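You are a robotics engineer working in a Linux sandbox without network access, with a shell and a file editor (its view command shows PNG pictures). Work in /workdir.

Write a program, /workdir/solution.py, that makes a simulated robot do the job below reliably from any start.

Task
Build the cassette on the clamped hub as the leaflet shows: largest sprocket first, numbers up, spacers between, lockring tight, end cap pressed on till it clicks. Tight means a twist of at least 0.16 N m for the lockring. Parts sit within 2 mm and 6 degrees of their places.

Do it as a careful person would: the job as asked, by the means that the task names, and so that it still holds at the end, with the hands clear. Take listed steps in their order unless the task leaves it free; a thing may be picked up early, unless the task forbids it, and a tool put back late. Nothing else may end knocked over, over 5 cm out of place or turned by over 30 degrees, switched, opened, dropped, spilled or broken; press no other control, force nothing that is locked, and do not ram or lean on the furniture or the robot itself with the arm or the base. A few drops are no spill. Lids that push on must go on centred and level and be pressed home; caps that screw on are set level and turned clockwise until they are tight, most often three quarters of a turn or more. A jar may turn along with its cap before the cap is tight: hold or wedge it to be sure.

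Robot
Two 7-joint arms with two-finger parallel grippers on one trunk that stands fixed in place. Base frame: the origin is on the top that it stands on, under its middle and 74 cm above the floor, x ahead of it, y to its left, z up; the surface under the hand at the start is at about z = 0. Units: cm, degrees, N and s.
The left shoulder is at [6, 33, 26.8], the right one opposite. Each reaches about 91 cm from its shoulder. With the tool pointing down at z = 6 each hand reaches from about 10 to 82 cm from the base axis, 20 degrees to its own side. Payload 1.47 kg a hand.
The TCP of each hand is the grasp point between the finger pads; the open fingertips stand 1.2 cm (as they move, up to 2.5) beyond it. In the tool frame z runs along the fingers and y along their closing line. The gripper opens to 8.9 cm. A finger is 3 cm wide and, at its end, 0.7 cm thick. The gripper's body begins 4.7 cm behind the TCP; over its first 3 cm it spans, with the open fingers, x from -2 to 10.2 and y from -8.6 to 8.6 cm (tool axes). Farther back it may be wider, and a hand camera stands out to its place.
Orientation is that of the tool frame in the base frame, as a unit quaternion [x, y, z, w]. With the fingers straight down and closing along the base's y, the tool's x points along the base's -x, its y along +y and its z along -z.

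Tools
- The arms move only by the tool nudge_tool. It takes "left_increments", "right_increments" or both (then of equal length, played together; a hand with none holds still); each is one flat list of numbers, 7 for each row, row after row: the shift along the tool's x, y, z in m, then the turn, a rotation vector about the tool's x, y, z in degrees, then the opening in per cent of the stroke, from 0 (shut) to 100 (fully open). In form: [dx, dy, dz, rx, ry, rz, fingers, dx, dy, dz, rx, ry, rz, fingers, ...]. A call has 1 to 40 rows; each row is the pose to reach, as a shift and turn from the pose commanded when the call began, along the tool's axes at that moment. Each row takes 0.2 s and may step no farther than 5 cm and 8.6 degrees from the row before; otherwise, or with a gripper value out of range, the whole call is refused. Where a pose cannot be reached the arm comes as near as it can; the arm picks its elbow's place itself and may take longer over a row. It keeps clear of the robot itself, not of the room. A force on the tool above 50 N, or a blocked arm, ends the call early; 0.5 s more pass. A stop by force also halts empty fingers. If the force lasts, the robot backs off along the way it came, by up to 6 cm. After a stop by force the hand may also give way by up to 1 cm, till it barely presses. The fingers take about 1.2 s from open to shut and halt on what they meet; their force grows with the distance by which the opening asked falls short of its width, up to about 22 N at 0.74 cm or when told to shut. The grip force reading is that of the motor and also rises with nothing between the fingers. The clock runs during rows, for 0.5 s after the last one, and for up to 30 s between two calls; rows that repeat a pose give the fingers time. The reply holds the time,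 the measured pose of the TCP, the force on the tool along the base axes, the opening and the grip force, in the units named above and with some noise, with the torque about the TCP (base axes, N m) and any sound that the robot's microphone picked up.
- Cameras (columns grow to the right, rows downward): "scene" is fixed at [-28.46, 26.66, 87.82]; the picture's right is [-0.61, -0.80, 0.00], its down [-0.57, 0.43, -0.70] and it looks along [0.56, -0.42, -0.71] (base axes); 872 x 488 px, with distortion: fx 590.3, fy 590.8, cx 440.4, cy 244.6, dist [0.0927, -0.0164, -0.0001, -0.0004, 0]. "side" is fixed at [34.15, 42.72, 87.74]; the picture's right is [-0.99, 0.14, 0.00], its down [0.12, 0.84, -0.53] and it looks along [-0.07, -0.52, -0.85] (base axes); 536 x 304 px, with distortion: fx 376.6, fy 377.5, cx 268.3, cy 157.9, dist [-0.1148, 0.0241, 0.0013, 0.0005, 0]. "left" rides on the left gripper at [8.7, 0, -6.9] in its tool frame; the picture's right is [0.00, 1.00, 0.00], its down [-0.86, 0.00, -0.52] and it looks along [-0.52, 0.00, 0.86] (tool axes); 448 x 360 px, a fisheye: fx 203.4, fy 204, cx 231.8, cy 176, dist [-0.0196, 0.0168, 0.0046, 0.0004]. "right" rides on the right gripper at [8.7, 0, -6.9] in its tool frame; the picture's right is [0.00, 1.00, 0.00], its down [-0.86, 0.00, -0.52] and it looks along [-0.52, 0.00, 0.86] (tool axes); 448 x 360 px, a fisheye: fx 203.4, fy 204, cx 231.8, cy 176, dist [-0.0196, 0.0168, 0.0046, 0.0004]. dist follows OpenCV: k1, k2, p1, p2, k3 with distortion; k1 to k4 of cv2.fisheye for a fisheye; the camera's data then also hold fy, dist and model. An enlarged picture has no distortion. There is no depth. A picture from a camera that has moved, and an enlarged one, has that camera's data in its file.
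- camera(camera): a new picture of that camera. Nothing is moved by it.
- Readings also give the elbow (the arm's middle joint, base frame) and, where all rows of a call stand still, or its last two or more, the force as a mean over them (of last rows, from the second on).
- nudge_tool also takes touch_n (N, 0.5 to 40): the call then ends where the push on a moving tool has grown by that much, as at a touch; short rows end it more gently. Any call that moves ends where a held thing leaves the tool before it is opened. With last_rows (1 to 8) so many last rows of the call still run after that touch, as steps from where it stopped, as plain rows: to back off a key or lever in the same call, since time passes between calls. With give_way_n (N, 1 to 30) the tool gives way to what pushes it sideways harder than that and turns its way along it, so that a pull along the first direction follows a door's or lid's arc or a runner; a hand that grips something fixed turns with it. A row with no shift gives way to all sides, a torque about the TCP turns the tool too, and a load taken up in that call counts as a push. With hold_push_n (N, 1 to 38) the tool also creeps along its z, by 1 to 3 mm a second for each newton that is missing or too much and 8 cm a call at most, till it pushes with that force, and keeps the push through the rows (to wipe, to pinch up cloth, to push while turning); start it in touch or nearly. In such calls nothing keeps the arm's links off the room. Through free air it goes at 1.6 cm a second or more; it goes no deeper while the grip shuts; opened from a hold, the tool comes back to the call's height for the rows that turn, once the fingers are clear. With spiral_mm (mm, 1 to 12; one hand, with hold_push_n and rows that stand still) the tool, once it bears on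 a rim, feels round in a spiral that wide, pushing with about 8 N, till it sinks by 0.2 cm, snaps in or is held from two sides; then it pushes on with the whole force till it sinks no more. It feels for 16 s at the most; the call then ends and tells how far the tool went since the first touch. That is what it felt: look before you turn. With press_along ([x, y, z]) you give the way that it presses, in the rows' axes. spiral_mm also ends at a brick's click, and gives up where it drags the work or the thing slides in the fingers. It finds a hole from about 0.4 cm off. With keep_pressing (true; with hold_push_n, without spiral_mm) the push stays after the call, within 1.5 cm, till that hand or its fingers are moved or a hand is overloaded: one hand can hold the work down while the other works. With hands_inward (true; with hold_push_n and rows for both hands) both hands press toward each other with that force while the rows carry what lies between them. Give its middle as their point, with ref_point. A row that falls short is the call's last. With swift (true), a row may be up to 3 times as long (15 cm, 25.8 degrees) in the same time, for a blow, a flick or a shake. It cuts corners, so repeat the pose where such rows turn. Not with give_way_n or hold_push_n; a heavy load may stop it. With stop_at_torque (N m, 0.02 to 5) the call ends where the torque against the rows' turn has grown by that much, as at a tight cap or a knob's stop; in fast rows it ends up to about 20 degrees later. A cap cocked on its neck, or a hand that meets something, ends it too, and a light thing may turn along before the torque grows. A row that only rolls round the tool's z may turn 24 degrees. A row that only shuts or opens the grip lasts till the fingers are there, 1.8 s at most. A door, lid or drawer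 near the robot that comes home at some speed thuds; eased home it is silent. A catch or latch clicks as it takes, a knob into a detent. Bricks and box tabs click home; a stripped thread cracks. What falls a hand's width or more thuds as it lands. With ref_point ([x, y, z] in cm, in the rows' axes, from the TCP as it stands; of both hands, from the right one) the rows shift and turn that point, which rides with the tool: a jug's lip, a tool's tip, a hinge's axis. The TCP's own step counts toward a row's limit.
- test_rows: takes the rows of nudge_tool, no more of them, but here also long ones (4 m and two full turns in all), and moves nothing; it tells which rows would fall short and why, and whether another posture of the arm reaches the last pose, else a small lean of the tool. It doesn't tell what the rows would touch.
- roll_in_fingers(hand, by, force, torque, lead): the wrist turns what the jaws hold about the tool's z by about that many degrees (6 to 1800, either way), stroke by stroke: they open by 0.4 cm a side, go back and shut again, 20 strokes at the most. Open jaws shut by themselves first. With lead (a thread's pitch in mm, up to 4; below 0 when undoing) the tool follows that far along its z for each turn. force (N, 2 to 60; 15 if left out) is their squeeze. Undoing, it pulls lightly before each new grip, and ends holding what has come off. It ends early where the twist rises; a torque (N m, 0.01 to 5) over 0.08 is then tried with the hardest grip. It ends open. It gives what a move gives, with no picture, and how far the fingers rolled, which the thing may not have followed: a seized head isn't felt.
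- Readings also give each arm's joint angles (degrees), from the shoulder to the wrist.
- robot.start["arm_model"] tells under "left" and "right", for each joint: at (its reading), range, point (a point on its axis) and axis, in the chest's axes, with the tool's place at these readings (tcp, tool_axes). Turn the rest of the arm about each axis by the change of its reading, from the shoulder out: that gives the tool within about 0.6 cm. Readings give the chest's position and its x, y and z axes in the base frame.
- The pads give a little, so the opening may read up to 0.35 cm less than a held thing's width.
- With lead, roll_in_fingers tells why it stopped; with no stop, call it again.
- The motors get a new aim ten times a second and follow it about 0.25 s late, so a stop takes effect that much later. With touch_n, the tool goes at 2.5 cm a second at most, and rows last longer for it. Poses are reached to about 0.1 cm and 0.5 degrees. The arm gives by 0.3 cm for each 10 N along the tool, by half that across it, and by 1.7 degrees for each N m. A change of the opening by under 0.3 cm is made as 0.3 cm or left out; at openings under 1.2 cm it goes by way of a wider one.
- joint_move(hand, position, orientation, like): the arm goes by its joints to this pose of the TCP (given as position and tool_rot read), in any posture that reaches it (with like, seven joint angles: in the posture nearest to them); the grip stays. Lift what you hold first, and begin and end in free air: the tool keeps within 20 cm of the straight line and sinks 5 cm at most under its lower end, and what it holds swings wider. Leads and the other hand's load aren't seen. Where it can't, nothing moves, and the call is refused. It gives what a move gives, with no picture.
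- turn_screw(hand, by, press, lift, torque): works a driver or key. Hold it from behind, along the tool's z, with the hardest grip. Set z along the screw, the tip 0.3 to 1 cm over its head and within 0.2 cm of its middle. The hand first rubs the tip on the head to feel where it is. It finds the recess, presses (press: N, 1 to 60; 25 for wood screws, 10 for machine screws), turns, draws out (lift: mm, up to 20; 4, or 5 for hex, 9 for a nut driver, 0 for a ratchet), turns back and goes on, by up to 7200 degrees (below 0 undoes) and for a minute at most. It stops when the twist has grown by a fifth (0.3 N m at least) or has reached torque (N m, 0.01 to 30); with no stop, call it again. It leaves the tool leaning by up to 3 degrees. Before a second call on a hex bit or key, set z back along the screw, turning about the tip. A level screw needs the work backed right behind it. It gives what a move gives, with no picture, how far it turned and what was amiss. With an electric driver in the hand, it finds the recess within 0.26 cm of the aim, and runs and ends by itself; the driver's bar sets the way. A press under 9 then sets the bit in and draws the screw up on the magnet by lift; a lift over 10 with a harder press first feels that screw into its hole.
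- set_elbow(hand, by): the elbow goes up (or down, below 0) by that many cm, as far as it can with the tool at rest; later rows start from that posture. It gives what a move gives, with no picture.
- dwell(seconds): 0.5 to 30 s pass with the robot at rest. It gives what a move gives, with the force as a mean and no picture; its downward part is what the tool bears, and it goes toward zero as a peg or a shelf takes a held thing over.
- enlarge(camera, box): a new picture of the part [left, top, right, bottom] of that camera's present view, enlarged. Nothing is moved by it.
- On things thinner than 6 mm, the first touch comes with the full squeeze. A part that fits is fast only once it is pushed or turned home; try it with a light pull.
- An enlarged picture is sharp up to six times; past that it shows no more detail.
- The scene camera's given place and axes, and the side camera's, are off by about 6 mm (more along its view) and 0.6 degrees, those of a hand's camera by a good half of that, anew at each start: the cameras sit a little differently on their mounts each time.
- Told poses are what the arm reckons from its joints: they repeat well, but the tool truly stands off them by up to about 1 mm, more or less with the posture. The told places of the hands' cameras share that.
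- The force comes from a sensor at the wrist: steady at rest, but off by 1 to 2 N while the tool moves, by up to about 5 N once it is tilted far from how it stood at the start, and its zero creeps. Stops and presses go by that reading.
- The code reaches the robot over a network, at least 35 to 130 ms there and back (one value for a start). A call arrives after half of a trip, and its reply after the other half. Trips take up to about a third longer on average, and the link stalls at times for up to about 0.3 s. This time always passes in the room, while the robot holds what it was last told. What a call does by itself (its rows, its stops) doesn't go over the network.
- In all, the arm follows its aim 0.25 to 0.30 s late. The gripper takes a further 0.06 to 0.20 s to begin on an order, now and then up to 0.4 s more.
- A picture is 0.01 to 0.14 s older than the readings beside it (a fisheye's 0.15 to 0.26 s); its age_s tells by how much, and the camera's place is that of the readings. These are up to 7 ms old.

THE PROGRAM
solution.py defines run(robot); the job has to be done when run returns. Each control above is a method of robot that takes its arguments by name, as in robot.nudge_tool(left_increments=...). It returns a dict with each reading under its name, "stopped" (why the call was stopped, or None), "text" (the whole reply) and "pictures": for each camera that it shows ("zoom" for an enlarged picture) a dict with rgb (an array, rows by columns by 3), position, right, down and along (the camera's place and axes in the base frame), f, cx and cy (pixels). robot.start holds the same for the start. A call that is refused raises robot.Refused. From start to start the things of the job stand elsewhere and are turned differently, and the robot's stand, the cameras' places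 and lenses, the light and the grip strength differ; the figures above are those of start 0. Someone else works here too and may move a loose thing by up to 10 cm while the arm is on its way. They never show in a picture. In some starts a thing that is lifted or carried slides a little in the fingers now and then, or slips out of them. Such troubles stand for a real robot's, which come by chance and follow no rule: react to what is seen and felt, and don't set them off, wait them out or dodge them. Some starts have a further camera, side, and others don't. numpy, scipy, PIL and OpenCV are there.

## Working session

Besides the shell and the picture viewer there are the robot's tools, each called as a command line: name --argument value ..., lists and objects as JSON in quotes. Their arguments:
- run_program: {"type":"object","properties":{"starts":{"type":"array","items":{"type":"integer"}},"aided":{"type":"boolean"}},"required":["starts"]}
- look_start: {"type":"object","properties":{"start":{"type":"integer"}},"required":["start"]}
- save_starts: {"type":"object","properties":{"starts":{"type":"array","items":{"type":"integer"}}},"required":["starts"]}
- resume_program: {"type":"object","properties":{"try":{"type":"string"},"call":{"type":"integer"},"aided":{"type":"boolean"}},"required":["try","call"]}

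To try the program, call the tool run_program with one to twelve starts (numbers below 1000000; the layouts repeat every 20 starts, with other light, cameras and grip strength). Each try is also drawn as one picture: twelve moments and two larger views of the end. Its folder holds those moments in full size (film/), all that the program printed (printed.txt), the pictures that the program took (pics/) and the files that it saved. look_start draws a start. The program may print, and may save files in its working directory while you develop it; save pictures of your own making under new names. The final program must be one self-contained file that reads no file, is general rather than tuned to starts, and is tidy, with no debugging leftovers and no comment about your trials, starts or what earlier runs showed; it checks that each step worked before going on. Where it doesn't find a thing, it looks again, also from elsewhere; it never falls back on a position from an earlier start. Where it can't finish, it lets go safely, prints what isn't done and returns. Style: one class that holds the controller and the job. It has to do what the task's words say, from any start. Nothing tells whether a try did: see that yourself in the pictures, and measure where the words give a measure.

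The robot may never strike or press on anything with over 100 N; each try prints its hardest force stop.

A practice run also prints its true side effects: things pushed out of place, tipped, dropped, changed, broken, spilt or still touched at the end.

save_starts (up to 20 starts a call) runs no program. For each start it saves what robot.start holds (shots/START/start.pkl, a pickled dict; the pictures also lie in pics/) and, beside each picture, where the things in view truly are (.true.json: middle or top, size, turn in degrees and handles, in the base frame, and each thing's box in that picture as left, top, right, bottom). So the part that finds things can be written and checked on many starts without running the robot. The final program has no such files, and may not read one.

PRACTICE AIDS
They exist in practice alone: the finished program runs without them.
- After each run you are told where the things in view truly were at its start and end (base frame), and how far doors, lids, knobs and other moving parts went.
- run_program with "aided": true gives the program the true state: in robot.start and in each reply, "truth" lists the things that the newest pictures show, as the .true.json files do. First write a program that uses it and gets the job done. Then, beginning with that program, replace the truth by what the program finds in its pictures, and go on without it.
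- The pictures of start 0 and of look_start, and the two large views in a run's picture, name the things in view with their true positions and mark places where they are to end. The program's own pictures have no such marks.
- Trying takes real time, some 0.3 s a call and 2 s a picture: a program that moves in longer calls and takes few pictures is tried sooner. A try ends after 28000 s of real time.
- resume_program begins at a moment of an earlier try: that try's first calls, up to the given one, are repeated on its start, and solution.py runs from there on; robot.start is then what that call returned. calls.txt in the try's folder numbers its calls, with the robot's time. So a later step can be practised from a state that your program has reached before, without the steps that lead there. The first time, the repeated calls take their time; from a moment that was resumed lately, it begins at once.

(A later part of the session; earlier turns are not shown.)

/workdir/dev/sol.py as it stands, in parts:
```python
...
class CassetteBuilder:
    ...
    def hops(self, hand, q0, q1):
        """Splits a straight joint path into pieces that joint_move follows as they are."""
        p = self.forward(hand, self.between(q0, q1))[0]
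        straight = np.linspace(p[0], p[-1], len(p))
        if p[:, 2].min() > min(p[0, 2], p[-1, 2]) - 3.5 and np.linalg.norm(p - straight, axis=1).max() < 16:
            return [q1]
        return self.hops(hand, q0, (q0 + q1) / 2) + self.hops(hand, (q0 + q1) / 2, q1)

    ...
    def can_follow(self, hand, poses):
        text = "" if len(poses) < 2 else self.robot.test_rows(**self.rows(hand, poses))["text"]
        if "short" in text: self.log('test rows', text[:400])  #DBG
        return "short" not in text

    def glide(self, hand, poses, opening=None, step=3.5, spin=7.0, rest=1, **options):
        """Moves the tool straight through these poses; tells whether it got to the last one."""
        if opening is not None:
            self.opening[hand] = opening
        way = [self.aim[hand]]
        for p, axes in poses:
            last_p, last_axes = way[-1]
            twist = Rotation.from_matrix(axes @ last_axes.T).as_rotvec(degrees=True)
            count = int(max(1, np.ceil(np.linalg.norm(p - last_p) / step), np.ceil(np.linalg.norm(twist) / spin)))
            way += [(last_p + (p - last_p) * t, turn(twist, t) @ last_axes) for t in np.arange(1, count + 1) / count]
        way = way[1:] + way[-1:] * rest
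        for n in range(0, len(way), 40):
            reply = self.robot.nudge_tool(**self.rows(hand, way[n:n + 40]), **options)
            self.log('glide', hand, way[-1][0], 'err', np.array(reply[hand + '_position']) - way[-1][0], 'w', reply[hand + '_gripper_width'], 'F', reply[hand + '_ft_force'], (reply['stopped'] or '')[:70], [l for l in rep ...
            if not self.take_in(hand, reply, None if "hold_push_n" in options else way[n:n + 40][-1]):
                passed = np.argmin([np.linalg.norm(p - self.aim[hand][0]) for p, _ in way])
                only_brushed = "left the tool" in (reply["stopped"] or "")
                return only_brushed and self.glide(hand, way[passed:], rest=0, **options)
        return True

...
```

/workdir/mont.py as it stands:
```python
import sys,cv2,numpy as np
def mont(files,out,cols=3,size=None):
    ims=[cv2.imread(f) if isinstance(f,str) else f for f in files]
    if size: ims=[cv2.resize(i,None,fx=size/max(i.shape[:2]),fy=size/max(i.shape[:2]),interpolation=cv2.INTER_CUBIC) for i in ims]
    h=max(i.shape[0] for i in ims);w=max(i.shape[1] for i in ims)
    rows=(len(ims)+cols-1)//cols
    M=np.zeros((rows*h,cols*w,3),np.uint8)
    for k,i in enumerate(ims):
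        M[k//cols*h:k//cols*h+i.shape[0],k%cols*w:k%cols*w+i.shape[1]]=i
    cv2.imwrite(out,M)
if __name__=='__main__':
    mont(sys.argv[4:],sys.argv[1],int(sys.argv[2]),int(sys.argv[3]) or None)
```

run_program --starts '[324,325,326,327]'

```text
start 324: the program ran to its end; ended at 1236 s after 806 calls; force stops 0; side effects: none; picture: runs/058_start324/film.png
truly, at the start (base frame, cm): spoke guard middle [47.5, -8.3, 7.7], turned -91.0 degrees; shiny thirty-two-tooth sprocket middle [45.1, 41.0, 7.3], turned -90.0 degrees; sprocket spacer middle [25.8, 27.0, 2.7], turned -84.0 degrees; shiny twenty-eight-tooth sprocket middle [42.6, -8.2, 6.5], turned -91.0 degrees; sprocket spacer middle [23.6, 5.1, 2.7], turned -86.0 degrees; shiny twenty-five-tooth sprocket middle [35.5, 41.0, 5.9], turned -90.0 degrees; sprocket spacer middle [32.2, 27.7, 2.7], turned -84.0 degrees; shiny twenty-two-tooth sprocket middle [40.2, 41.0, 5.3], turned -90.0 degrees; sprocket spacer middle [30.0, 5.6, 2.7], turned -86.0 degrees; shiny twenty-tooth sprocket middle [33.0, -8.1, 4.9], turned -91.0 degrees; sprocket spacer middle [38.5, 28.3, 2.7], turned -84.0 degrees; shiny eighteen-tooth sprocket middle [30.6, 41.0, 4.5], turned -90.0 degrees; sprocket spacer middle [36.4, 6.0, 2.7], turned -86.0 degrees; shiny sixteen-tooth sprocket middle [37.7, -8.2, 4.1], turned -91.0 degrees; sprocket spacer middle [44.9, 29.0, 2.7], turned -84.0 degrees; shiny fourteen-tooth sprocket middle [25.8, 41.0, 3.7], turned -90.0 degrees
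truly, at the end (base frame, cm): spoke guard middle [35.8, 16.0, 10.4], turned -179.0 degrees; shiny thirty-two-tooth sprocket middle [35.8, 16.0, 10.9], turned -11.0 degrees; sprocket spacer middle [35.8, 16.0, 12.0], turned -105.0 degrees; shiny twenty-eight-tooth sprocket middle [35.8, 16.0, 11.3], turned -10.0 degrees; sprocket spacer middle [35.8, 16.0, 11.5], turned -66.0 degrees; shiny twenty-five-tooth sprocket middle [35.8, 16.0, 11.8], turned -10.0 degrees; sprocket spacer middle [35.8, 16.0, 12.8], turned -104.0 degrees; shiny twenty-two-tooth sprocket middle [35.8, 16.0, 12.2], turned -10.0 degrees; sprocket spacer middle [35.8, 16.0, 13.6], turned -86.0 degrees; shiny twenty-tooth sprocket middle [35.8, 16.0, 12.6], turned -170.0 degrees; sprocket spacer middle [35.8, 16.0, 12.4], turned -105.0 degrees; shiny eighteen-tooth sprocket middle [35.8, 16.0, 13.0], turned -10.0 degrees; sprocket spacer middle [35.8, 16.0, 14.1], turned -67.0 degrees; shiny sixteen-tooth sprocket middle [35.8, 16.0, 13.4], turned -50.0 degrees; sprocket spacer middle [35.8, 16.0, 11.1], turned -102.0 degrees; shiny fourteen-tooth sprocket middle [35.8, 16.0, 13.9], turned -130.0 degrees
lockring: the right hand has lost its part
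The lockring bears a twist of 0.31 N m.
The cassette is built.

start 325: the program ran to its end; ended at 1242 s after 806 calls; force stops 0; side effects: none; picture: runs/058_start325/film.png
truly, at the start (base frame, cm): spoke guard middle [38.1, -33.1, 7.7], turned -95.0 degrees; shiny thirty-two-tooth sprocket middle [42.3, 14.5, 7.3], turned -90.0 degrees; sprocket spacer middle [20.7, 3.8, 2.7], turned -90.0 degrees; shiny twenty-eight-tooth sprocket middle [33.3, -32.8, 6.5], turned -95.0 degrees; sprocket spacer middle [19.5, -20.6, 2.7], turned -90.0 degrees; shiny twenty-five-tooth sprocket middle [32.7, 14.5, 5.9], turned -90.0 degrees; sprocket spacer middle [27.1, 3.8, 2.7], turned -90.0 degrees; shiny twenty-two-tooth sprocket middle [37.4, 14.5, 5.3], turned -90.0 degrees; sprocket spacer middle [25.9, -20.6, 2.7], turned -90.0 degrees; shiny twenty-tooth sprocket middle [23.7, -32.0, 4.9], turned -95.0 degrees; sprocket spacer middle [33.5, 3.8, 2.7], turned -90.0 degrees; shiny eighteen-tooth sprocket middle [27.8, 14.5, 4.5], turned -90.0 degrees; sprocket spacer middle [32.3, -20.7, 2.7], turned -90.0 degrees; shiny sixteen-tooth sprocket middle [28.4, -32.4, 4.1], turned -95.0 degrees; sprocket spacer middle [39.9, 3.8, 2.7], turned -90.0 degrees; shiny fourteen-tooth sprocket middle [23.0, 14.5, 3.7], turned -90.0 degrees
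truly, at the end (base frame, cm): spoke guard middle [30.8, -9.0, 10.4], turned -24.0 degrees; shiny thirty-two-tooth sprocket middle [30.8, -9.0, 10.9], turned -10.0 degrees; sprocket spacer middle [30.8, -9.0, 11.1], turned -110.0 degrees; shiny twenty-eight-tooth sprocket middle [30.8, -9.0, 11.3], turned -170.0 degrees; sprocket spacer middle [30.8, -9.0, 13.6], turned -110.0 degrees; shiny twenty-five-tooth sprocket middle [30.8, -9.0, 11.8], turned -170.0 degrees; sprocket spacer middle [30.8, -9.0, 12.4], turned -111.0 degrees; shiny twenty-two-tooth sprocket middle [30.8, -9.0, 12.2], turned -170.0 degrees; sprocket spacer middle [30.8, -9.0, 12.8], turned -49.0 degrees; shiny twenty-tooth sprocket middle [30.8, -9.0, 12.6], turned -10.0 degrees; sprocket spacer middle [30.8, -9.0, 13.2], turned -129.0 degrees; shiny eighteen-tooth sprocket middle [30.8, -9.0, 13.0], turned -170.0 degrees; sprocket spacer middle [30.8, -9.0, 14.1], turned -110.0 degrees; shiny sixteen-tooth sprocket middle [30.8, -9.0, 13.4], turned 150.0 degrees; sprocket spacer middle [30.8, -9.0, 12.0], turned -110.0 degrees; shiny fourteen-tooth sprocket middle [30.8, -9.0, 13.9], turned -170.0 degrees
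The lockring bears a twist of 0.28 N m.
The cassette is built.

start 326: the program ran to its end; ended at 1207 s after 807 calls; force stops 0; side effects: none; picture: runs/058_start326/film.png
truly, at the start (base frame, cm): spoke guard middle [42.9, -8.4, 7.7], turned -90.0 degrees; shiny thirty-two-tooth sprocket middle [44.2, 39.5, 7.3], turned -93.0 degrees; sprocket spacer middle [24.9, 27.9, 2.7], turned -95.0 degrees; shiny twenty-eight-tooth sprocket middle [38.0, -8.4, 6.5], turned -90.0 degrees; sprocket spacer middle [23.1, 6.4, 2.7], turned -92.0 degrees; shiny twenty-five-tooth sprocket middle [34.5, 40.1, 5.9], turned -93.0 degrees; sprocket spacer middle [31.2, 27.3, 2.7], turned -95.0 degrees; shiny twenty-two-tooth sprocket middle [39.3, 39.8, 5.3], turned -93.0 degrees; sprocket spacer middle [29.5, 6.1, 2.7], turned -92.0 degrees; shiny twenty-tooth sprocket middle [28.4, -8.4, 4.9], turned -90.0 degrees; sprocket spacer middle [37.6, 26.7, 2.7], turned -95.0 degrees; shiny eighteen-tooth sprocket middle [29.7, 40.4, 4.5], turned -93.0 degrees; sprocket spacer middle [35.9, 5.9, 2.7], turned -92.0 degrees; shiny sixteen-tooth sprocket middle [33.1, -8.4, 4.1], turned -90.0 degrees; sprocket spacer middle [44.0, 26.1, 2.7], turned -95.0 degrees; shiny fourteen-tooth sprocket middle [24.9, 40.7, 3.7], turned -93.0 degrees
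truly, at the end (base frame, cm): spoke guard middle [35.8, 16.0, 10.4], turned -159.0 degrees; shiny thirty-two-tooth sprocket middle [35.8, 16.0, 10.9], turned -10.0 degrees; sprocket spacer middle [35.8, 16.0, 11.5], turned -116.0 degrees; shiny twenty-eight-tooth sprocket middle [35.8, 16.0, 11.3], turned -10.0 degrees; sprocket spacer middle [35.8, 16.0, 11.1], turned -71.0 degrees; shiny twenty-five-tooth sprocket middle [35.8, 16.0, 11.8], turned -10.0 degrees; sprocket spacer middle [35.8, 16.0, 12.8], turned -92.0 degrees; shiny twenty-two-tooth sprocket middle [35.8, 16.0, 12.2], turned -10.0 degrees; sprocket spacer middle [35.8, 16.0, 13.2], turned -91.0 degrees; shiny twenty-tooth sprocket middle [35.8, 16.0, 12.6], turned -10.0 degrees; sprocket spacer middle [35.8, 16.0, 13.6], turned -115.0 degrees; shiny eighteen-tooth sprocket middle [35.8, 16.0, 13.0], turned -10.0 degrees; sprocket spacer middle [35.8, 16.0, 14.1], turned -71.0 degrees; shiny sixteen-tooth sprocket middle [35.8, 16.0, 13.4], turned -50.0 degrees; sprocket spacer middle [35.8, 16.0, 12.0], turned -93.0 degrees; shiny fourteen-tooth sprocket middle [35.8, 16.0, 13.9], turned -50.0 degrees
The lockring bears a twist of 0.27 N m.
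The cassette is built.

start 327: the program ran to its end; ended at 1183 s after 798 calls; force stops 0; side effects: none; picture: runs/058_start327/film.png
truly, at the start (base frame, cm): spoke guard middle [41.8, -8.0, 7.7], turned -93.0 degrees; shiny thirty-two-tooth sprocket middle [42.8, 39.6, 7.3], turned -91.0 degrees; sprocket spacer middle [25.7, 28.8, 2.7], turned -90.0 degrees; shiny twenty-eight-tooth sprocket middle [37.0, -7.7, 6.5], turned -93.0 degrees; sprocket spacer middle [23.2, 5.9, 2.7], turned -90.0 degrees; shiny twenty-five-tooth sprocket middle [33.1, 39.9, 5.9], turned -91.0 degrees; sprocket spacer middle [32.1, 28.8, 2.7], turned -90.0 degrees; shiny twenty-two-tooth sprocket middle [37.9, 39.8, 5.3], turned -91.0 degrees; sprocket spacer middle [29.6, 6.0, 2.7], turned -90.0 degrees; shiny twenty-tooth sprocket middle [27.3, -7.3, 4.9], turned -93.0 degrees; sprocket spacer middle [38.5, 28.8, 2.7], turned -90.0 degrees; shiny eighteen-tooth sprocket middle [28.3, 40.0, 4.5], turned -91.0 degrees; sprocket spacer middle [36.0, 6.0, 2.7], turned -90.0 degrees; shiny sixteen-tooth sprocket middle [32.1, -7.5, 4.1], turned -93.0 degrees; sprocket spacer middle [44.9, 28.8, 2.7], turned -90.0 degrees; shiny fourteen-tooth sprocket middle [23.5, 40.1, 3.7], turned -91.0 degrees
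truly, at the end (base frame, cm): spoke guard middle [35.8, 16.0, 10.4], turned -160.0 degrees; shiny thirty-two-tooth sprocket middle [35.8, 16.0, 10.9], turned -10.0 degrees; sprocket spacer middle [35.8, 16.0, 12.0], turned -110.0 degrees; shiny twenty-eight-tooth sprocket middle [35.8, 16.0, 11.3], turned -10.0 degrees; sprocket spacer middle [35.8, 16.0, 11.5], turned -70.0 degrees; shiny twenty-five-tooth sprocket middle [35.8, 16.0, 11.8], turned -10.0 degrees; sprocket spacer middle [35.8, 16.0, 12.8], turned -111.0 degrees; shiny twenty-two-tooth sprocket middle [35.8, 16.0, 12.2], turned -10.0 degrees; sprocket spacer middle [35.8, 16.0, 13.6], turned -110.0 degrees; shiny twenty-tooth sprocket middle [35.8, 16.0, 12.6], turned -170.0 degrees; sprocket spacer middle [35.8, 16.0, 12.4], turned -89.0 degrees; shiny eighteen-tooth sprocket middle [35.8, 16.0, 13.0], turned -10.0 degrees; sprocket spacer middle [35.8, 16.0, 14.1], turned -71.0 degrees; shiny sixteen-tooth sprocket middle [35.8, 16.0, 13.4], turned -50.0 degrees; sprocket spacer middle [35.8, 16.0, 11.1], turned -109.0 degrees; shiny fourteen-tooth sprocket middle [35.8, 16.0, 13.9], turned -130.0 degrees
The lockring bears a twist of 0.38 N m.
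The cassette is built.
```

```bash
cd /workdir; sh() { awk -v a=$2 -v b=$3 '$2>a && $2<b' runs/$1/calls.txt | awk '{printf "%s:%s:%s ", $1,$2,$4} END{print ""}' | sed 's/nudge_tool/n/g; s/joint_move/jm/g; s/test_rows/tr/g'; }; sh 056_start320 905 945; R=$(grep -m1 roll_in runs/058_start324/calls.txt | awk '{print int($2)}'); echo $R; sh 058_start324 $((R-150)) $R; python3 mont.py v/b.png 5 320 $(ls runs/058_start324/pics/*.png | awk -F/ '{split($4,a,"_"); print a[1], $0}' | sort -n | tail -12 | cut -d' ' -f2) $(for s in 325 326 327; do ls runs/058_start$s/pics/*.png | awk -F/ '{split($4,a,"_"); print a[1], $0}' | sort -n | tail -1 | cut -d' ' -f2; done); python3 mont.py v/c.png 2 640 runs/058_start32[4-7]/film/11_*.png
```

```text
705:905.8:n 706:908.0:jm 707:910.0:n 708:912.6:jm 709:914.2:n 710:914.3:enlarge 711:916.0:n 712:917.5:jm 713:918.7:jm 714:918.8:tr 715:919.5:n 716:920.7:n 717:920.8:enlarge 718:921.8:n 719:924.2:n 720:926.0:n 721:927.4:n 722:928.6:n 723:930.0:n 724:931.6:jm 725:934.0:jm 726:935.7:jm 727:938.6:n 728:940.5:jm 729:941.3:n 730:941.3:enlarge 731:943.0:n 732:944.8:jm 
1052
673:902.5:n 674:902.6:enlarge 675:902.8:enlarge 676:904.4:n 677:906.5:n 678:908.0:n 679:909.2:n 680:910.5:n 681:911.4:jm 682:911.5:tr 683:912.4:n 684:913.4:n 685:915.3:n 686:916.3:n 687:918.1:jm 688:919.6:jm 689:921.6:n 690:923.5:jm 691:924.4:n 692:924.5:enlarge 693:927.7:jm 694:929.0:n 695:932.8:jm 696:934.6:jm 697:934.7:tr 698:935.5:n 699:936.8:n 700:936.9:enlarge 701:938.0:n 702:940.4:n 703:942.1:n 704:943.4:n 705:945.0:n 706:946.9:jm 707:949.9:jm 708:950.9:n 709:952.6:jm 710:953.4:n 711:953.5:enlarge 712:956.7:n 713:960.0:jm 714:962.2:jm 715:963.5:jm 716:963.5:tr 717:964.4:n 718:965.7:n 719:965.8:enlarge 720:966.8:n 721:969.3:n 722:970.7:n 723:972.2:n 724:973.5:n 725:974.9:n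 726:976.6:jm 727:978.0:jm 728:978.1:tr 729:978.9:n 730:980.0:n 731:980.1:enlarge 732:980.2:enlarge 733:981.6:n 734:984.0:n 735:985.3:n 736:986.4:n 737:988.5:jm 738:990.6:jm 739:992.6:jm 740:993.7:n 741:995.4:jm 742:995.5:tr 743:996.4:n 744:997.4:n 745:997.5:enlarge 746:999.4:n 
```

View /workdir/v/b.png

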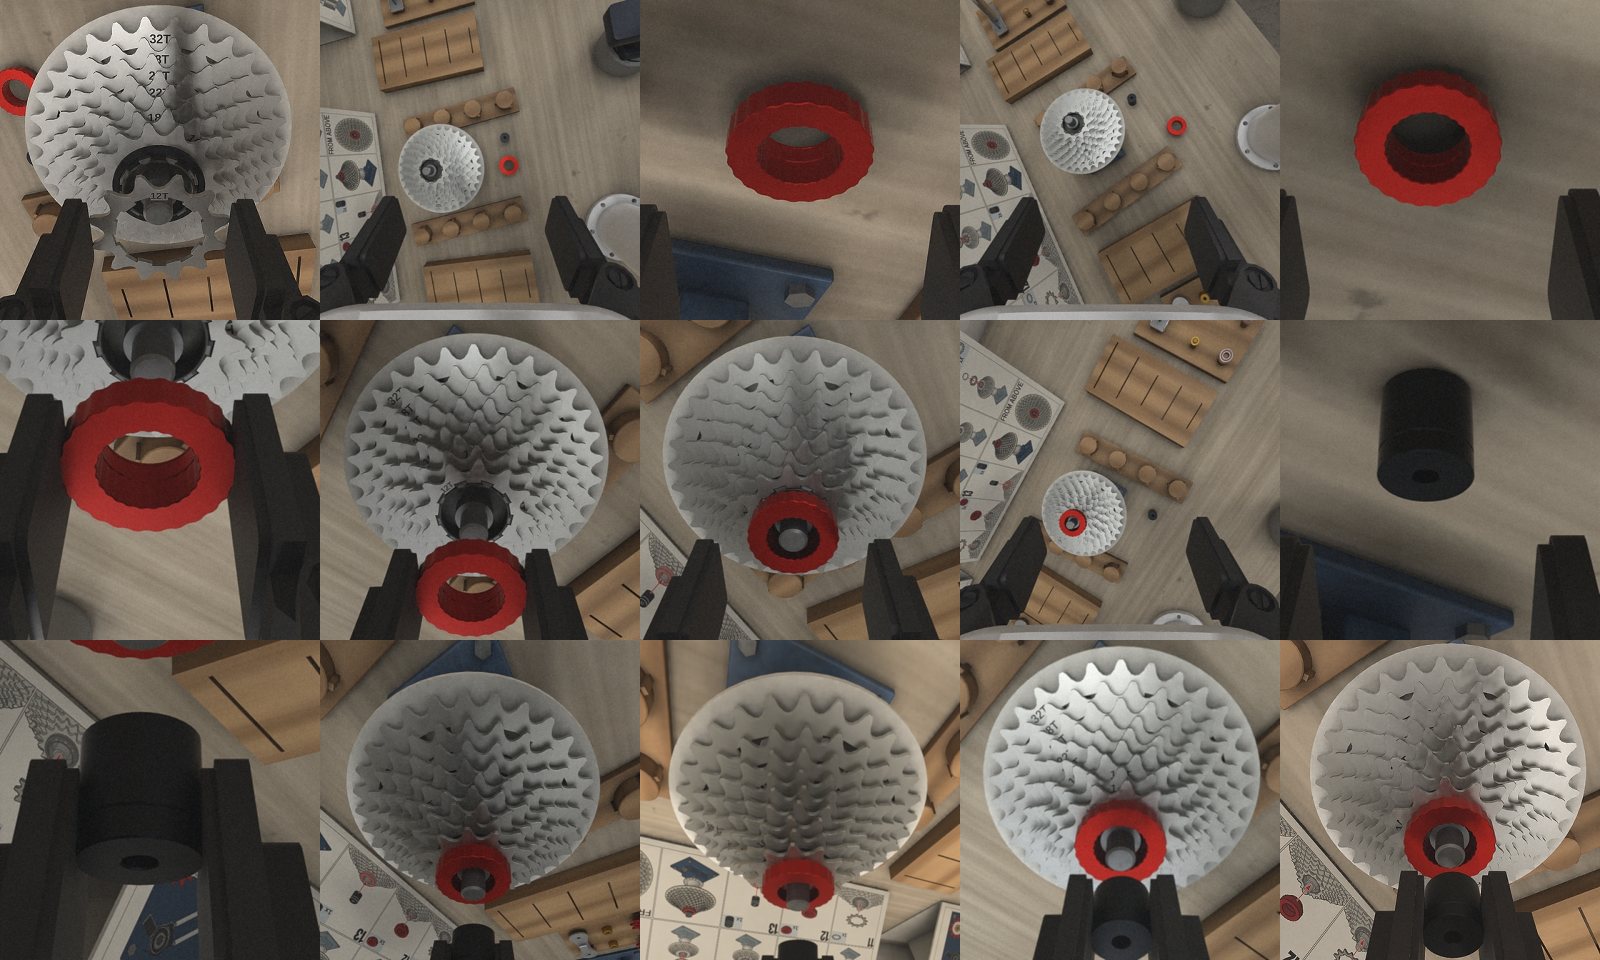

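View /workdir/v/c.png

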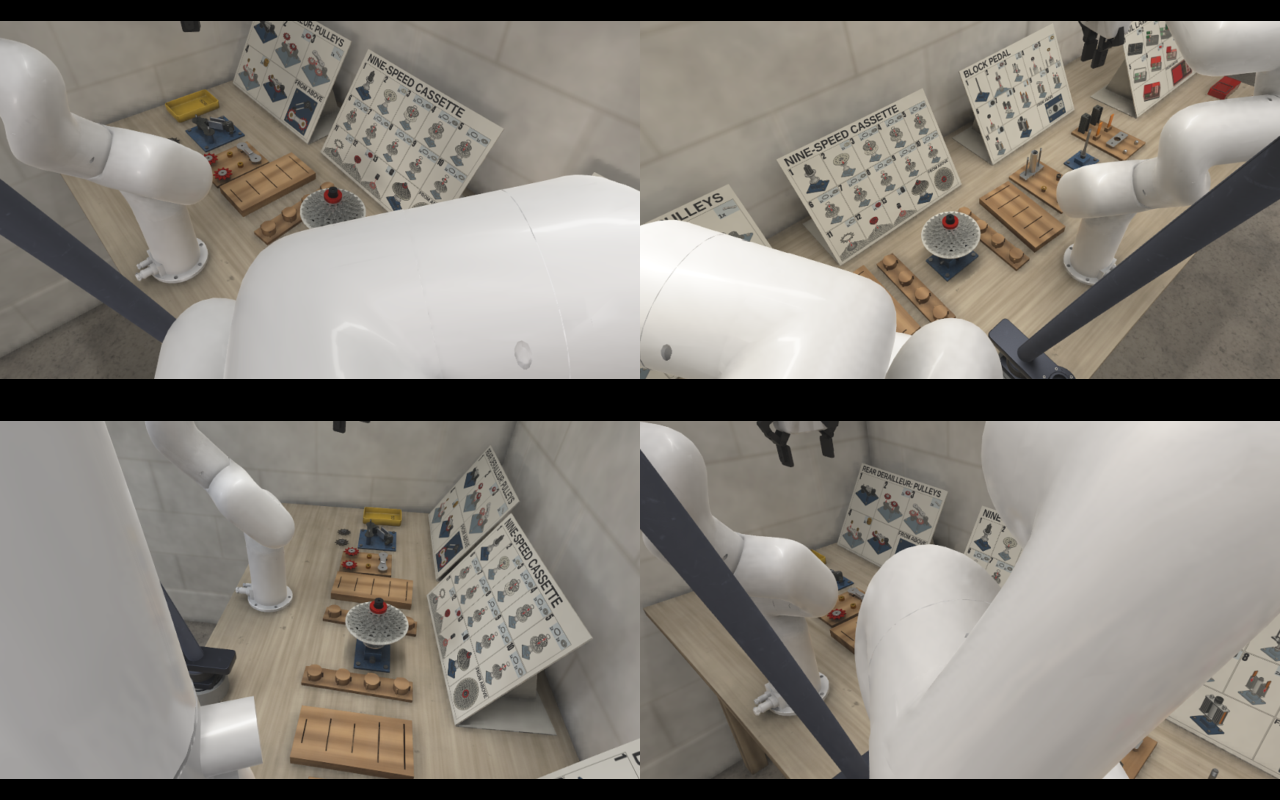

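View /workdir/runs/058_start327/film.png

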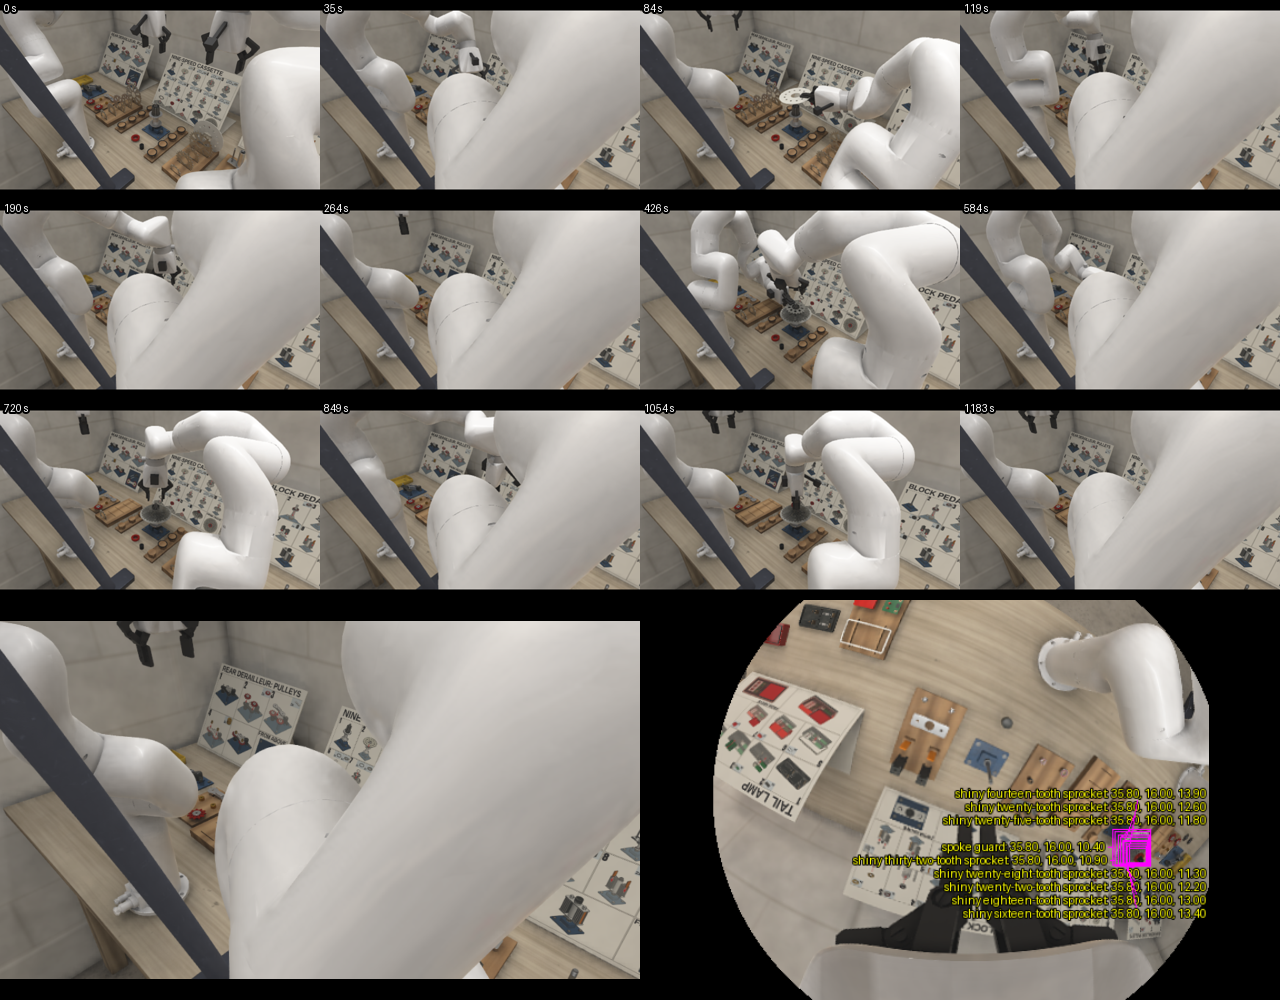

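run_program --starts '[328,329,330,331]'

```text
start 328: the program ran to its end; ended at 1173 s after 806 calls; force stops 0; side effects: none; picture: runs/059_start328/film.png
truly, at the start (base frame, cm): spoke guard middle [35.4, -23.1, 7.7], turned -89.0 degrees; shiny thirty-two-tooth sprocket middle [35.2, 25.9, 7.3], turned -86.0 degrees; sprocket spacer middle [16.0, 13.8, 2.7], turned -94.0 degrees; shiny twenty-eight-tooth sprocket middle [30.5, -23.2, 6.5], turned -89.0 degrees; sprocket spacer middle [17.1, -8.8, 2.7], turned -94.0 degrees; shiny twenty-five-tooth sprocket middle [25.6, 25.2, 5.9], turned -86.0 degrees; sprocket spacer middle [22.4, 13.3, 2.7], turned -94.0 degrees; shiny twenty-two-tooth sprocket middle [30.4, 25.5, 5.3], turned -86.0 degrees; sprocket spacer middle [23.5, -9.3, 2.7], turned -94.0 degrees; shiny twenty-tooth sprocket middle [20.9, -23.4, 4.9], turned -89.0 degrees; sprocket spacer middle [28.8, 12.9, 2.7], turned -94.0 degrees; shiny eighteen-tooth sprocket middle [20.8, 24.8, 4.5], turned -86.0 degrees; sprocket spacer middle [29.9, -9.8, 2.7], turned -94.0 degrees; shiny sixteen-tooth sprocket middle [25.6, -23.3, 4.1], turned -89.0 degrees; sprocket spacer middle [35.2, 12.5, 2.7], turned -94.0 degrees; shiny fourteen-tooth sprocket middle [15.9, 24.4, 3.7], turned -86.0 degrees
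truly, at the end (base frame, cm): spoke guard middle [25.8, 1.0, 10.4], turned -11.0 degrees; shiny thirty-two-tooth sprocket middle [25.8, 1.0, 10.9], turned -130.0 degrees; sprocket spacer middle [25.8, 1.0, 11.1], turned -135.0 degrees; shiny twenty-eight-tooth sprocket middle [25.8, 1.0, 11.3], turned -50.0 degrees; sprocket spacer middle [25.8, 1.0, 12.4], turned -74.0 degrees; shiny twenty-five-tooth sprocket middle [25.8, 1.0, 11.8], turned -130.0 degrees; sprocket spacer middle [25.8, 1.0, 13.2], turned -133.0 degrees; shiny twenty-two-tooth sprocket middle [25.8, 1.0, 12.2], turned -170.0 degrees; sprocket spacer middle [25.8, 1.0, 14.1], turned -73.0 degrees; shiny twenty-tooth sprocket middle [25.8, 1.0, 12.6], turned -170.0 degrees; sprocket spacer middle [25.8, 1.0, 12.8], turned -114.0 degrees; shiny eighteen-tooth sprocket middle [25.8, 1.0, 13.0], turned -10.0 degrees; sprocket spacer middle [25.8, 1.0, 13.6], turned -74.0 degrees; shiny sixteen-tooth sprocket middle [25.8, 1.0, 13.4], turned -50.0 degrees; sprocket spacer middle [25.8, 1.0, 12.0], turned -115.0 degrees; shiny fourteen-tooth sprocket middle [25.8, 1.0, 13.9], turned -10.0 degrees
The lockring bears a twist of 0.30 N m.
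The cassette is built.

start 329: the program ran to its end; ended at 1177 s after 823 calls; force stops 0; side effects: none; picture: runs/059_start329/film.png
truly, at the start (base frame, cm): spoke guard middle [41.2, -13.6, 7.7], turned -91.0 degrees; shiny thirty-two-tooth sprocket middle [43.1, 35.3, 7.3], turned -92.0 degrees; sprocket spacer middle [15.2, 25.5, 2.7], turned -91.0 degrees; shiny twenty-eight-tooth sprocket middle [36.3, -13.5, 6.5], turned -91.0 degrees; sprocket spacer middle [20.1, -1.4, 2.7], turned -92.0 degrees; shiny twenty-five-tooth sprocket middle [33.5, 35.6, 5.9], turned -92.0 degrees; sprocket spacer middle [21.6, 25.3, 2.7], turned -91.0 degrees; shiny twenty-two-tooth sprocket middle [38.3, 35.4, 5.3], turned -92.0 degrees; sprocket spacer middle [26.5, -1.6, 2.7], turned -92.0 degrees; shiny twenty-tooth sprocket middle [26.7, -13.2, 4.9], turned -91.0 degrees; sprocket spacer middle [28.0, 25.2, 2.7], turned -91.0 degrees; shiny eighteen-tooth sprocket middle [28.6, 35.7, 4.5], turned -92.0 degrees; sprocket spacer middle [32.9, -1.9, 2.7], turned -92.0 degrees; shiny sixteen-tooth sprocket middle [31.4, -13.3, 4.1], turned -91.0 degrees; sprocket spacer middle [34.4, 25.0, 2.7], turned -91.0 degrees; shiny fourteen-tooth sprocket middle [23.8, 35.9, 3.7], turned -92.0 degrees
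truly, at the end (base frame, cm): spoke guard middle [30.8, 11.0, 10.4], turned -149.0 degrees; shiny thirty-two-tooth sprocket middle [30.8, 11.0, 10.9], turned -10.0 degrees; sprocket spacer middle [30.8, 11.0, 14.1], turned -53.0 degrees; shiny twenty-eight-tooth sprocket middle [30.8, 11.0, 11.3], turned -170.0 degrees; sprocket spacer middle [30.8, 11.0, 11.1], turned -74.0 degrees; shiny twenty-five-tooth sprocket middle [30.8, 11.0, 11.8], turned -50.0 degrees; sprocket spacer middle [30.8, 11.0, 13.6], turned -110.0 degrees; shiny twenty-two-tooth sprocket middle [30.8, 11.0, 12.2], turned -10.0 degrees; sprocket spacer middle [30.8, 11.0, 13.2], turned -50.0 degrees; shiny twenty-tooth sprocket middle [30.8, 11.0, 12.6], turned -171.0 degrees; sprocket spacer middle [30.8, 11.0, 12.4], turned -111.0 degrees; shiny eighteen-tooth sprocket middle [30.8, 11.0, 13.0], turned -50.0 degrees; sprocket spacer middle [30.8, 11.0, 12.8], turned -53.0 degrees; shiny sixteen-tooth sprocket middle [30.8, 11.0, 13.4], turned -50.0 degrees; sprocket spacer middle [30.8, 11.0, 12.0], turned -109.0 degrees; shiny fourteen-tooth sprocket middle [30.8, 11.0, 13.9], turned -10.0 degrees
The lockring bears a twist of 0.34 N m.
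The cassette is built.

start 330: the program ran to its end; ended at 1219 s after 812 calls; force stops 0; side effects: none; picture: runs/059_start330/film.png
truly, at the start (base frame, cm): spoke guard middle [47.2, -20.2, 7.7], turned -90.0 degrees; shiny thirty-two-tooth sprocket middle [39.7, 29.9, 7.3], turned -88.0 degrees; sprocket spacer middle [15.3, 17.6, 2.7], turned -87.0 degrees; shiny twenty-eight-tooth sprocket middle [42.4, -20.2, 6.5], turned -90.0 degrees; sprocket spacer middle [22.6, -7.2, 2.7], turned -82.0 degrees; shiny twenty-five-tooth sprocket middle [30.1, 29.6, 5.9], turned -88.0 degrees; sprocket spacer middle [21.6, 18.0, 2.7], turned -87.0 degrees; shiny twenty-two-tooth sprocket middle [34.9, 29.7, 5.3], turned -88.0 degrees; sprocket spacer middle [29.0, -6.3, 2.7], turned -82.0 degrees; shiny twenty-tooth sprocket middle [32.7, -20.1, 4.9], turned -90.0 degrees; sprocket spacer middle [28.0, 18.3, 2.7], turned -87.0 degrees; shiny eighteen-tooth sprocket middle [25.2, 29.4, 4.5], turned -88.0 degrees; sprocket spacer middle [35.3, -5.5, 2.7], turned -82.0 degrees; shiny sixteen-tooth sprocket middle [37.5, -20.2, 4.1], turned -90.0 degrees; sprocket spacer middle [34.4, 18.6, 2.7], turned -87.0 degrees; shiny fourteen-tooth sprocket middle [20.4, 29.3, 3.7], turned -88.0 degrees
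truly, at the end (base frame, cm): spoke guard middle [35.8, 6.0, 10.4], turned 180.0 degrees; shiny thirty-two-tooth sprocket middle [35.8, 6.0, 10.9], turned -129.0 degrees; sprocket spacer middle [35.8, 6.1, 12.8], turned 153.0 degrees; shiny twenty-eight-tooth sprocket middle [35.8, 6.0, 11.3], turned -170.0 degrees; sprocket spacer middle [35.8, 6.0, 11.1], turned -40.0 degrees; shiny twenty-five-tooth sprocket middle [35.8, 6.0, 11.8], turned -170.0 degrees; sprocket spacer middle [35.8, 6.0, 12.0], turned -127.0 degrees; shiny twenty-two-tooth sprocket middle [35.8, 6.0, 12.2], turned -10.0 degrees; sprocket spacer middle [35.8, 6.0, 11.5], turned -41.0 degrees; shiny twenty-tooth sprocket middle [35.8, 6.0, 12.6], turned -170.0 degrees; sprocket spacer middle [35.8, 6.0, 12.4], turned -88.0 degrees; shiny eighteen-tooth sprocket middle [35.8, 6.0, 13.0], turned -130.0 degrees; sprocket spacer middle [35.8, 6.0, 14.1], turned -63.0 degrees; shiny sixteen-tooth sprocket middle [35.8, 6.0, 13.4], turned -50.0 degrees; sprocket spacer middle [35.8, 6.0, 13.2], turned -106.0 degrees; shiny fourteen-tooth sprocket middle [35.8, 6.0, 13.9], turned -130.0 degrees
The lockring bears a twist of 0.22 N m.
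The cassette is built.

start 331: the program ran to its end; ended at 1147 s after 782 calls; force stops 0; side effects: none; picture: runs/059_start331/film.png
truly, at the start (base frame, cm): spoke guard middle [49.8, -19.9, 7.7], turned -93.0 degrees; shiny thirty-two-tooth sprocket middle [45.1, 30.0, 7.3], turned -87.0 degrees; sprocket spacer middle [26.6, 17.6, 2.7], turned -92.0 degrees; shiny twenty-eight-tooth sprocket middle [45.0, -19.7, 6.5], turned -93.0 degrees; sprocket spacer middle [26.8, -5.6, 2.7], turned -88.0 degrees; shiny twenty-five-tooth sprocket middle [35.5, 29.5, 5.9], turned -87.0 degrees; sprocket spacer middle [33.0, 17.5, 2.7], turned -92.0 degrees; shiny twenty-two-tooth sprocket middle [40.3, 29.7, 5.3], turned -87.0 degrees; sprocket spacer middle [33.2, -5.4, 2.7], turned -88.0 degrees; shiny twenty-tooth sprocket middle [35.3, -19.1, 4.9], turned -93.0 degrees; sprocket spacer middle [39.4, 17.3, 2.7], turned -92.0 degrees; shiny eighteen-tooth sprocket middle [30.6, 29.2, 4.5], turned -87.0 degrees; sprocket spacer middle [39.6, -5.2, 2.7], turned -88.0 degrees; shiny sixteen-tooth sprocket middle [40.1, -19.4, 4.1], turned -93.0 degrees; sprocket spacer middle [45.8, 17.1, 2.7], turned -92.0 degrees; shiny fourteen-tooth sprocket middle [25.8, 29.0, 3.7], turned -87.0 degrees
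truly, at the end (base frame, cm): spoke guard middle [35.8, 6.0, 10.4], turned -179.0 degrees; shiny thirty-two-tooth sprocket middle [35.8, 6.0, 10.9], turned -10.0 degrees; sprocket spacer middle [35.8, 6.0, 11.5], turned -111.0 degrees; shiny twenty-eight-tooth sprocket middle [35.8, 6.0, 11.3], turned -170.0 degrees; sprocket spacer middle [35.8, 6.0, 12.0], turned -31.0 degrees; shiny twenty-five-tooth sprocket middle [35.8, 6.0, 11.8], turned -10.0 degrees; sprocket spacer middle [35.8, 6.0, 13.2], turned -116.0 degrees; shiny twenty-two-tooth sprocket middle [35.8, 6.0, 12.2], turned -10.0 degrees; sprocket spacer middle [35.8, 6.0, 14.1], turned -47.0 degrees; shiny twenty-tooth sprocket middle [35.8, 6.0, 12.6], turned -170.0 degrees; sprocket spacer middle [35.8, 6.0, 12.8], turned -109.0 degrees; shiny eighteen-tooth sprocket middle [35.8, 6.0, 13.0], turned 30.0 degrees; sprocket spacer middle [35.8, 6.0, 13.6], turned -70.0 degrees; shiny sixteen-tooth sprocket middle [35.8, 6.0, 13.4], turned -10.0 degrees; sprocket spacer middle [35.8, 6.0, 12.4], turned -110.0 degrees; shiny fourteen-tooth sprocket middle [35.8, 6.0, 13.9], turned -130.0 degrees
The lockring bears a twist of 0.34 N m.
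The cassette is built.
```

run_program --starts '[332,333]'

```text
start 332: the program ran to its end; ended at 1198 s after 779 calls; force stops 0; side effects: none; picture: runs/060_start332/film.png
truly, at the start (base frame, cm): spoke guard middle [45.1, -29.0, 7.7], turned -90.0 degrees; shiny thirty-two-tooth sprocket middle [45.1, 21.0, 7.3], turned -90.0 degrees; sprocket spacer middle [20.9, 6.5, 2.7], turned -88.0 degrees; shiny twenty-eight-tooth sprocket middle [40.3, -29.0, 6.5], turned -90.0 degrees; sprocket spacer middle [20.8, -12.8, 2.7], turned -101.0 degrees; shiny twenty-five-tooth sprocket middle [35.5, 21.0, 5.9], turned -90.0 degrees; sprocket spacer middle [27.3, 6.7, 2.7], turned -88.0 degrees; shiny twenty-two-tooth sprocket middle [40.2, 21.0, 5.3], turned -90.0 degrees; sprocket spacer middle [27.1, -14.0, 2.7], turned -101.0 degrees; shiny twenty-tooth sprocket middle [30.6, -29.0, 4.9], turned -90.0 degrees; sprocket spacer middle [33.7, 6.8, 2.7], turned -88.0 degrees; shiny eighteen-tooth sprocket middle [30.6, 21.0, 4.5], turned -90.0 degrees; sprocket spacer middle [33.4, -15.2, 2.7], turned -101.0 degrees; shiny sixteen-tooth sprocket middle [35.4, -29.0, 4.1], turned -90.0 degrees; sprocket spacer middle [40.0, 7.0, 2.7], turned -88.0 degrees; shiny fourteen-tooth sprocket middle [25.8, 21.0, 3.7], turned -90.0 degrees
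truly, at the end (base frame, cm): spoke guard middle [35.8, -4.0, 10.4], turned -178.0 degrees; shiny thirty-two-tooth sprocket middle [35.8, -4.0, 10.9], turned -10.0 degrees; sprocket spacer middle [35.8, -4.0, 11.5], turned -108.0 degrees; shiny twenty-eight-tooth sprocket middle [35.8, -4.0, 11.3], turned -170.0 degrees; sprocket spacer middle [35.8, -4.0, 11.1], turned -81.0 degrees; shiny twenty-five-tooth sprocket middle [35.8, -4.0, 11.8], turned -10.0 degrees; sprocket spacer middle [35.8, -4.0, 12.0], turned -89.0 degrees; shiny twenty-two-tooth sprocket middle [35.8, -4.0, 12.2], turned -10.0 degrees; sprocket spacer middle [35.8, -4.0, 12.4], turned -88.0 degrees; shiny twenty-tooth sprocket middle [35.8, -4.0, 12.6], turned -10.0 degrees; sprocket spacer middle [35.8, -4.0, 14.1], turned -109.0 degrees; shiny eighteen-tooth sprocket middle [35.8, -4.0, 13.0], turned -170.0 degrees; sprocket spacer middle [35.8, -4.0, 13.2], turned -80.0 degrees; shiny sixteen-tooth sprocket middle [35.8, -4.0, 13.4], turned -170.0 degrees; sprocket spacer middle [35.8, -4.0, 13.6], turned -108.0 degrees; shiny fourteen-tooth sprocket middle [35.8, -4.0, 13.9], turned -10.0 degrees
The lockring bears a twist of 0.25 N m.
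The cassette is built.

start 333: the program ran to its end; ended at 1287 s after 831 calls; force stops 0; side effects: none; picture: runs/060_start333/film.png
truly, at the start (base frame, cm): spoke guard middle [36.4, -28.7, 7.7], turned -91.0 degrees; shiny thirty-two-tooth sprocket middle [36.7, 20.4, 7.3], turned -85.0 degrees; sprocket spacer middle [12.9, 8.4, 2.7], turned -91.0 degrees; shiny twenty-eight-tooth sprocket middle [31.5, -28.6, 6.5], turned -91.0 degrees; sprocket spacer middle [17.9, -15.7, 2.7], turned -93.0 degrees; shiny twenty-five-tooth sprocket middle [27.0, 19.6, 5.9], turned -85.0 degrees; sprocket spacer middle [19.3, 8.2, 2.7], turned -91.0 degrees; shiny twenty-two-tooth sprocket middle [31.8, 20.0, 5.3], turned -85.0 degrees; sprocket spacer middle [24.3, -16.1, 2.7], turned -93.0 degrees; shiny twenty-tooth sprocket middle [21.9, -28.4, 4.9], turned -91.0 degrees; sprocket spacer middle [25.7, 8.1, 2.7], turned -91.0 degrees; shiny eighteen-tooth sprocket middle [22.2, 19.2, 4.5], turned -85.0 degrees; sprocket spacer middle [30.7, -16.4, 2.7], turned -93.0 degrees; shiny sixteen-tooth sprocket middle [26.6, -28.5, 4.1], turned -91.0 degrees; sprocket spacer middle [32.1, 8.0, 2.7], turned -91.0 degrees; shiny fourteen-tooth sprocket middle [17.4, 18.8, 3.7], turned -85.0 degrees
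truly, at the end (base frame, cm): spoke guard middle [25.8, -4.0, 10.4], turned -22.0 degrees; shiny thirty-two-tooth sprocket middle [25.8, -4.0, 10.9], turned -10.0 degrees; sprocket spacer middle [25.8, -4.0, 11.5], turned -130.0 degrees; shiny twenty-eight-tooth sprocket middle [25.8, -4.0, 11.3], turned -170.0 degrees; sprocket spacer middle [25.8, -4.0, 12.4], turned -49.0 degrees; shiny twenty-five-tooth sprocket middle [25.8, -4.0, 11.8], turned -130.0 degrees; sprocket spacer middle [25.8, -4.0, 12.0], turned -129.0 degrees; shiny twenty-two-tooth sprocket middle [25.8, -4.0, 12.2], turned -11.0 degrees; sprocket spacer middle [25.8, -4.0, 13.6], turned -54.0 degrees; shiny twenty-tooth sprocket middle [25.8, -4.0, 12.6], turned -50.0 degrees; sprocket spacer middle [25.8, -4.0, 14.1], turned -110.0 degrees; shiny eighteen-tooth sprocket middle [25.8, -4.0, 13.0], turned -170.0 degrees; sprocket spacer middle [25.8, -4.0, 12.8], turned -70.0 degrees; shiny sixteen-tooth sprocket middle [25.8, -4.0, 13.4], turned -50.0 degrees; sprocket spacer middle [25.8, -4.0, 13.2], turned -112.0 degrees; shiny fourteen-tooth sprocket middle [25.8, -4.0, 13.9], turned -10.0 degrees
The lockring bears a twist of 0.25 N m.
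The cassette is built.
```

```bash
cd /workdir; cmp solution.py sol_058.py && echo same; python3 mont.py v/b.png 3 400 $(for d in runs/059_start* runs/060_start*; do ls $d/pics/*.png | awk -F/ '{split($4,a,"_"); print a[1], $0}' | sort -n | tail -1 | cut -d' ' -f2; done); python3 mont.py v/c.png 2 640 runs/059_start*/film/11_*.png runs/060_start*/film/11_*.png
```

```text
same
```

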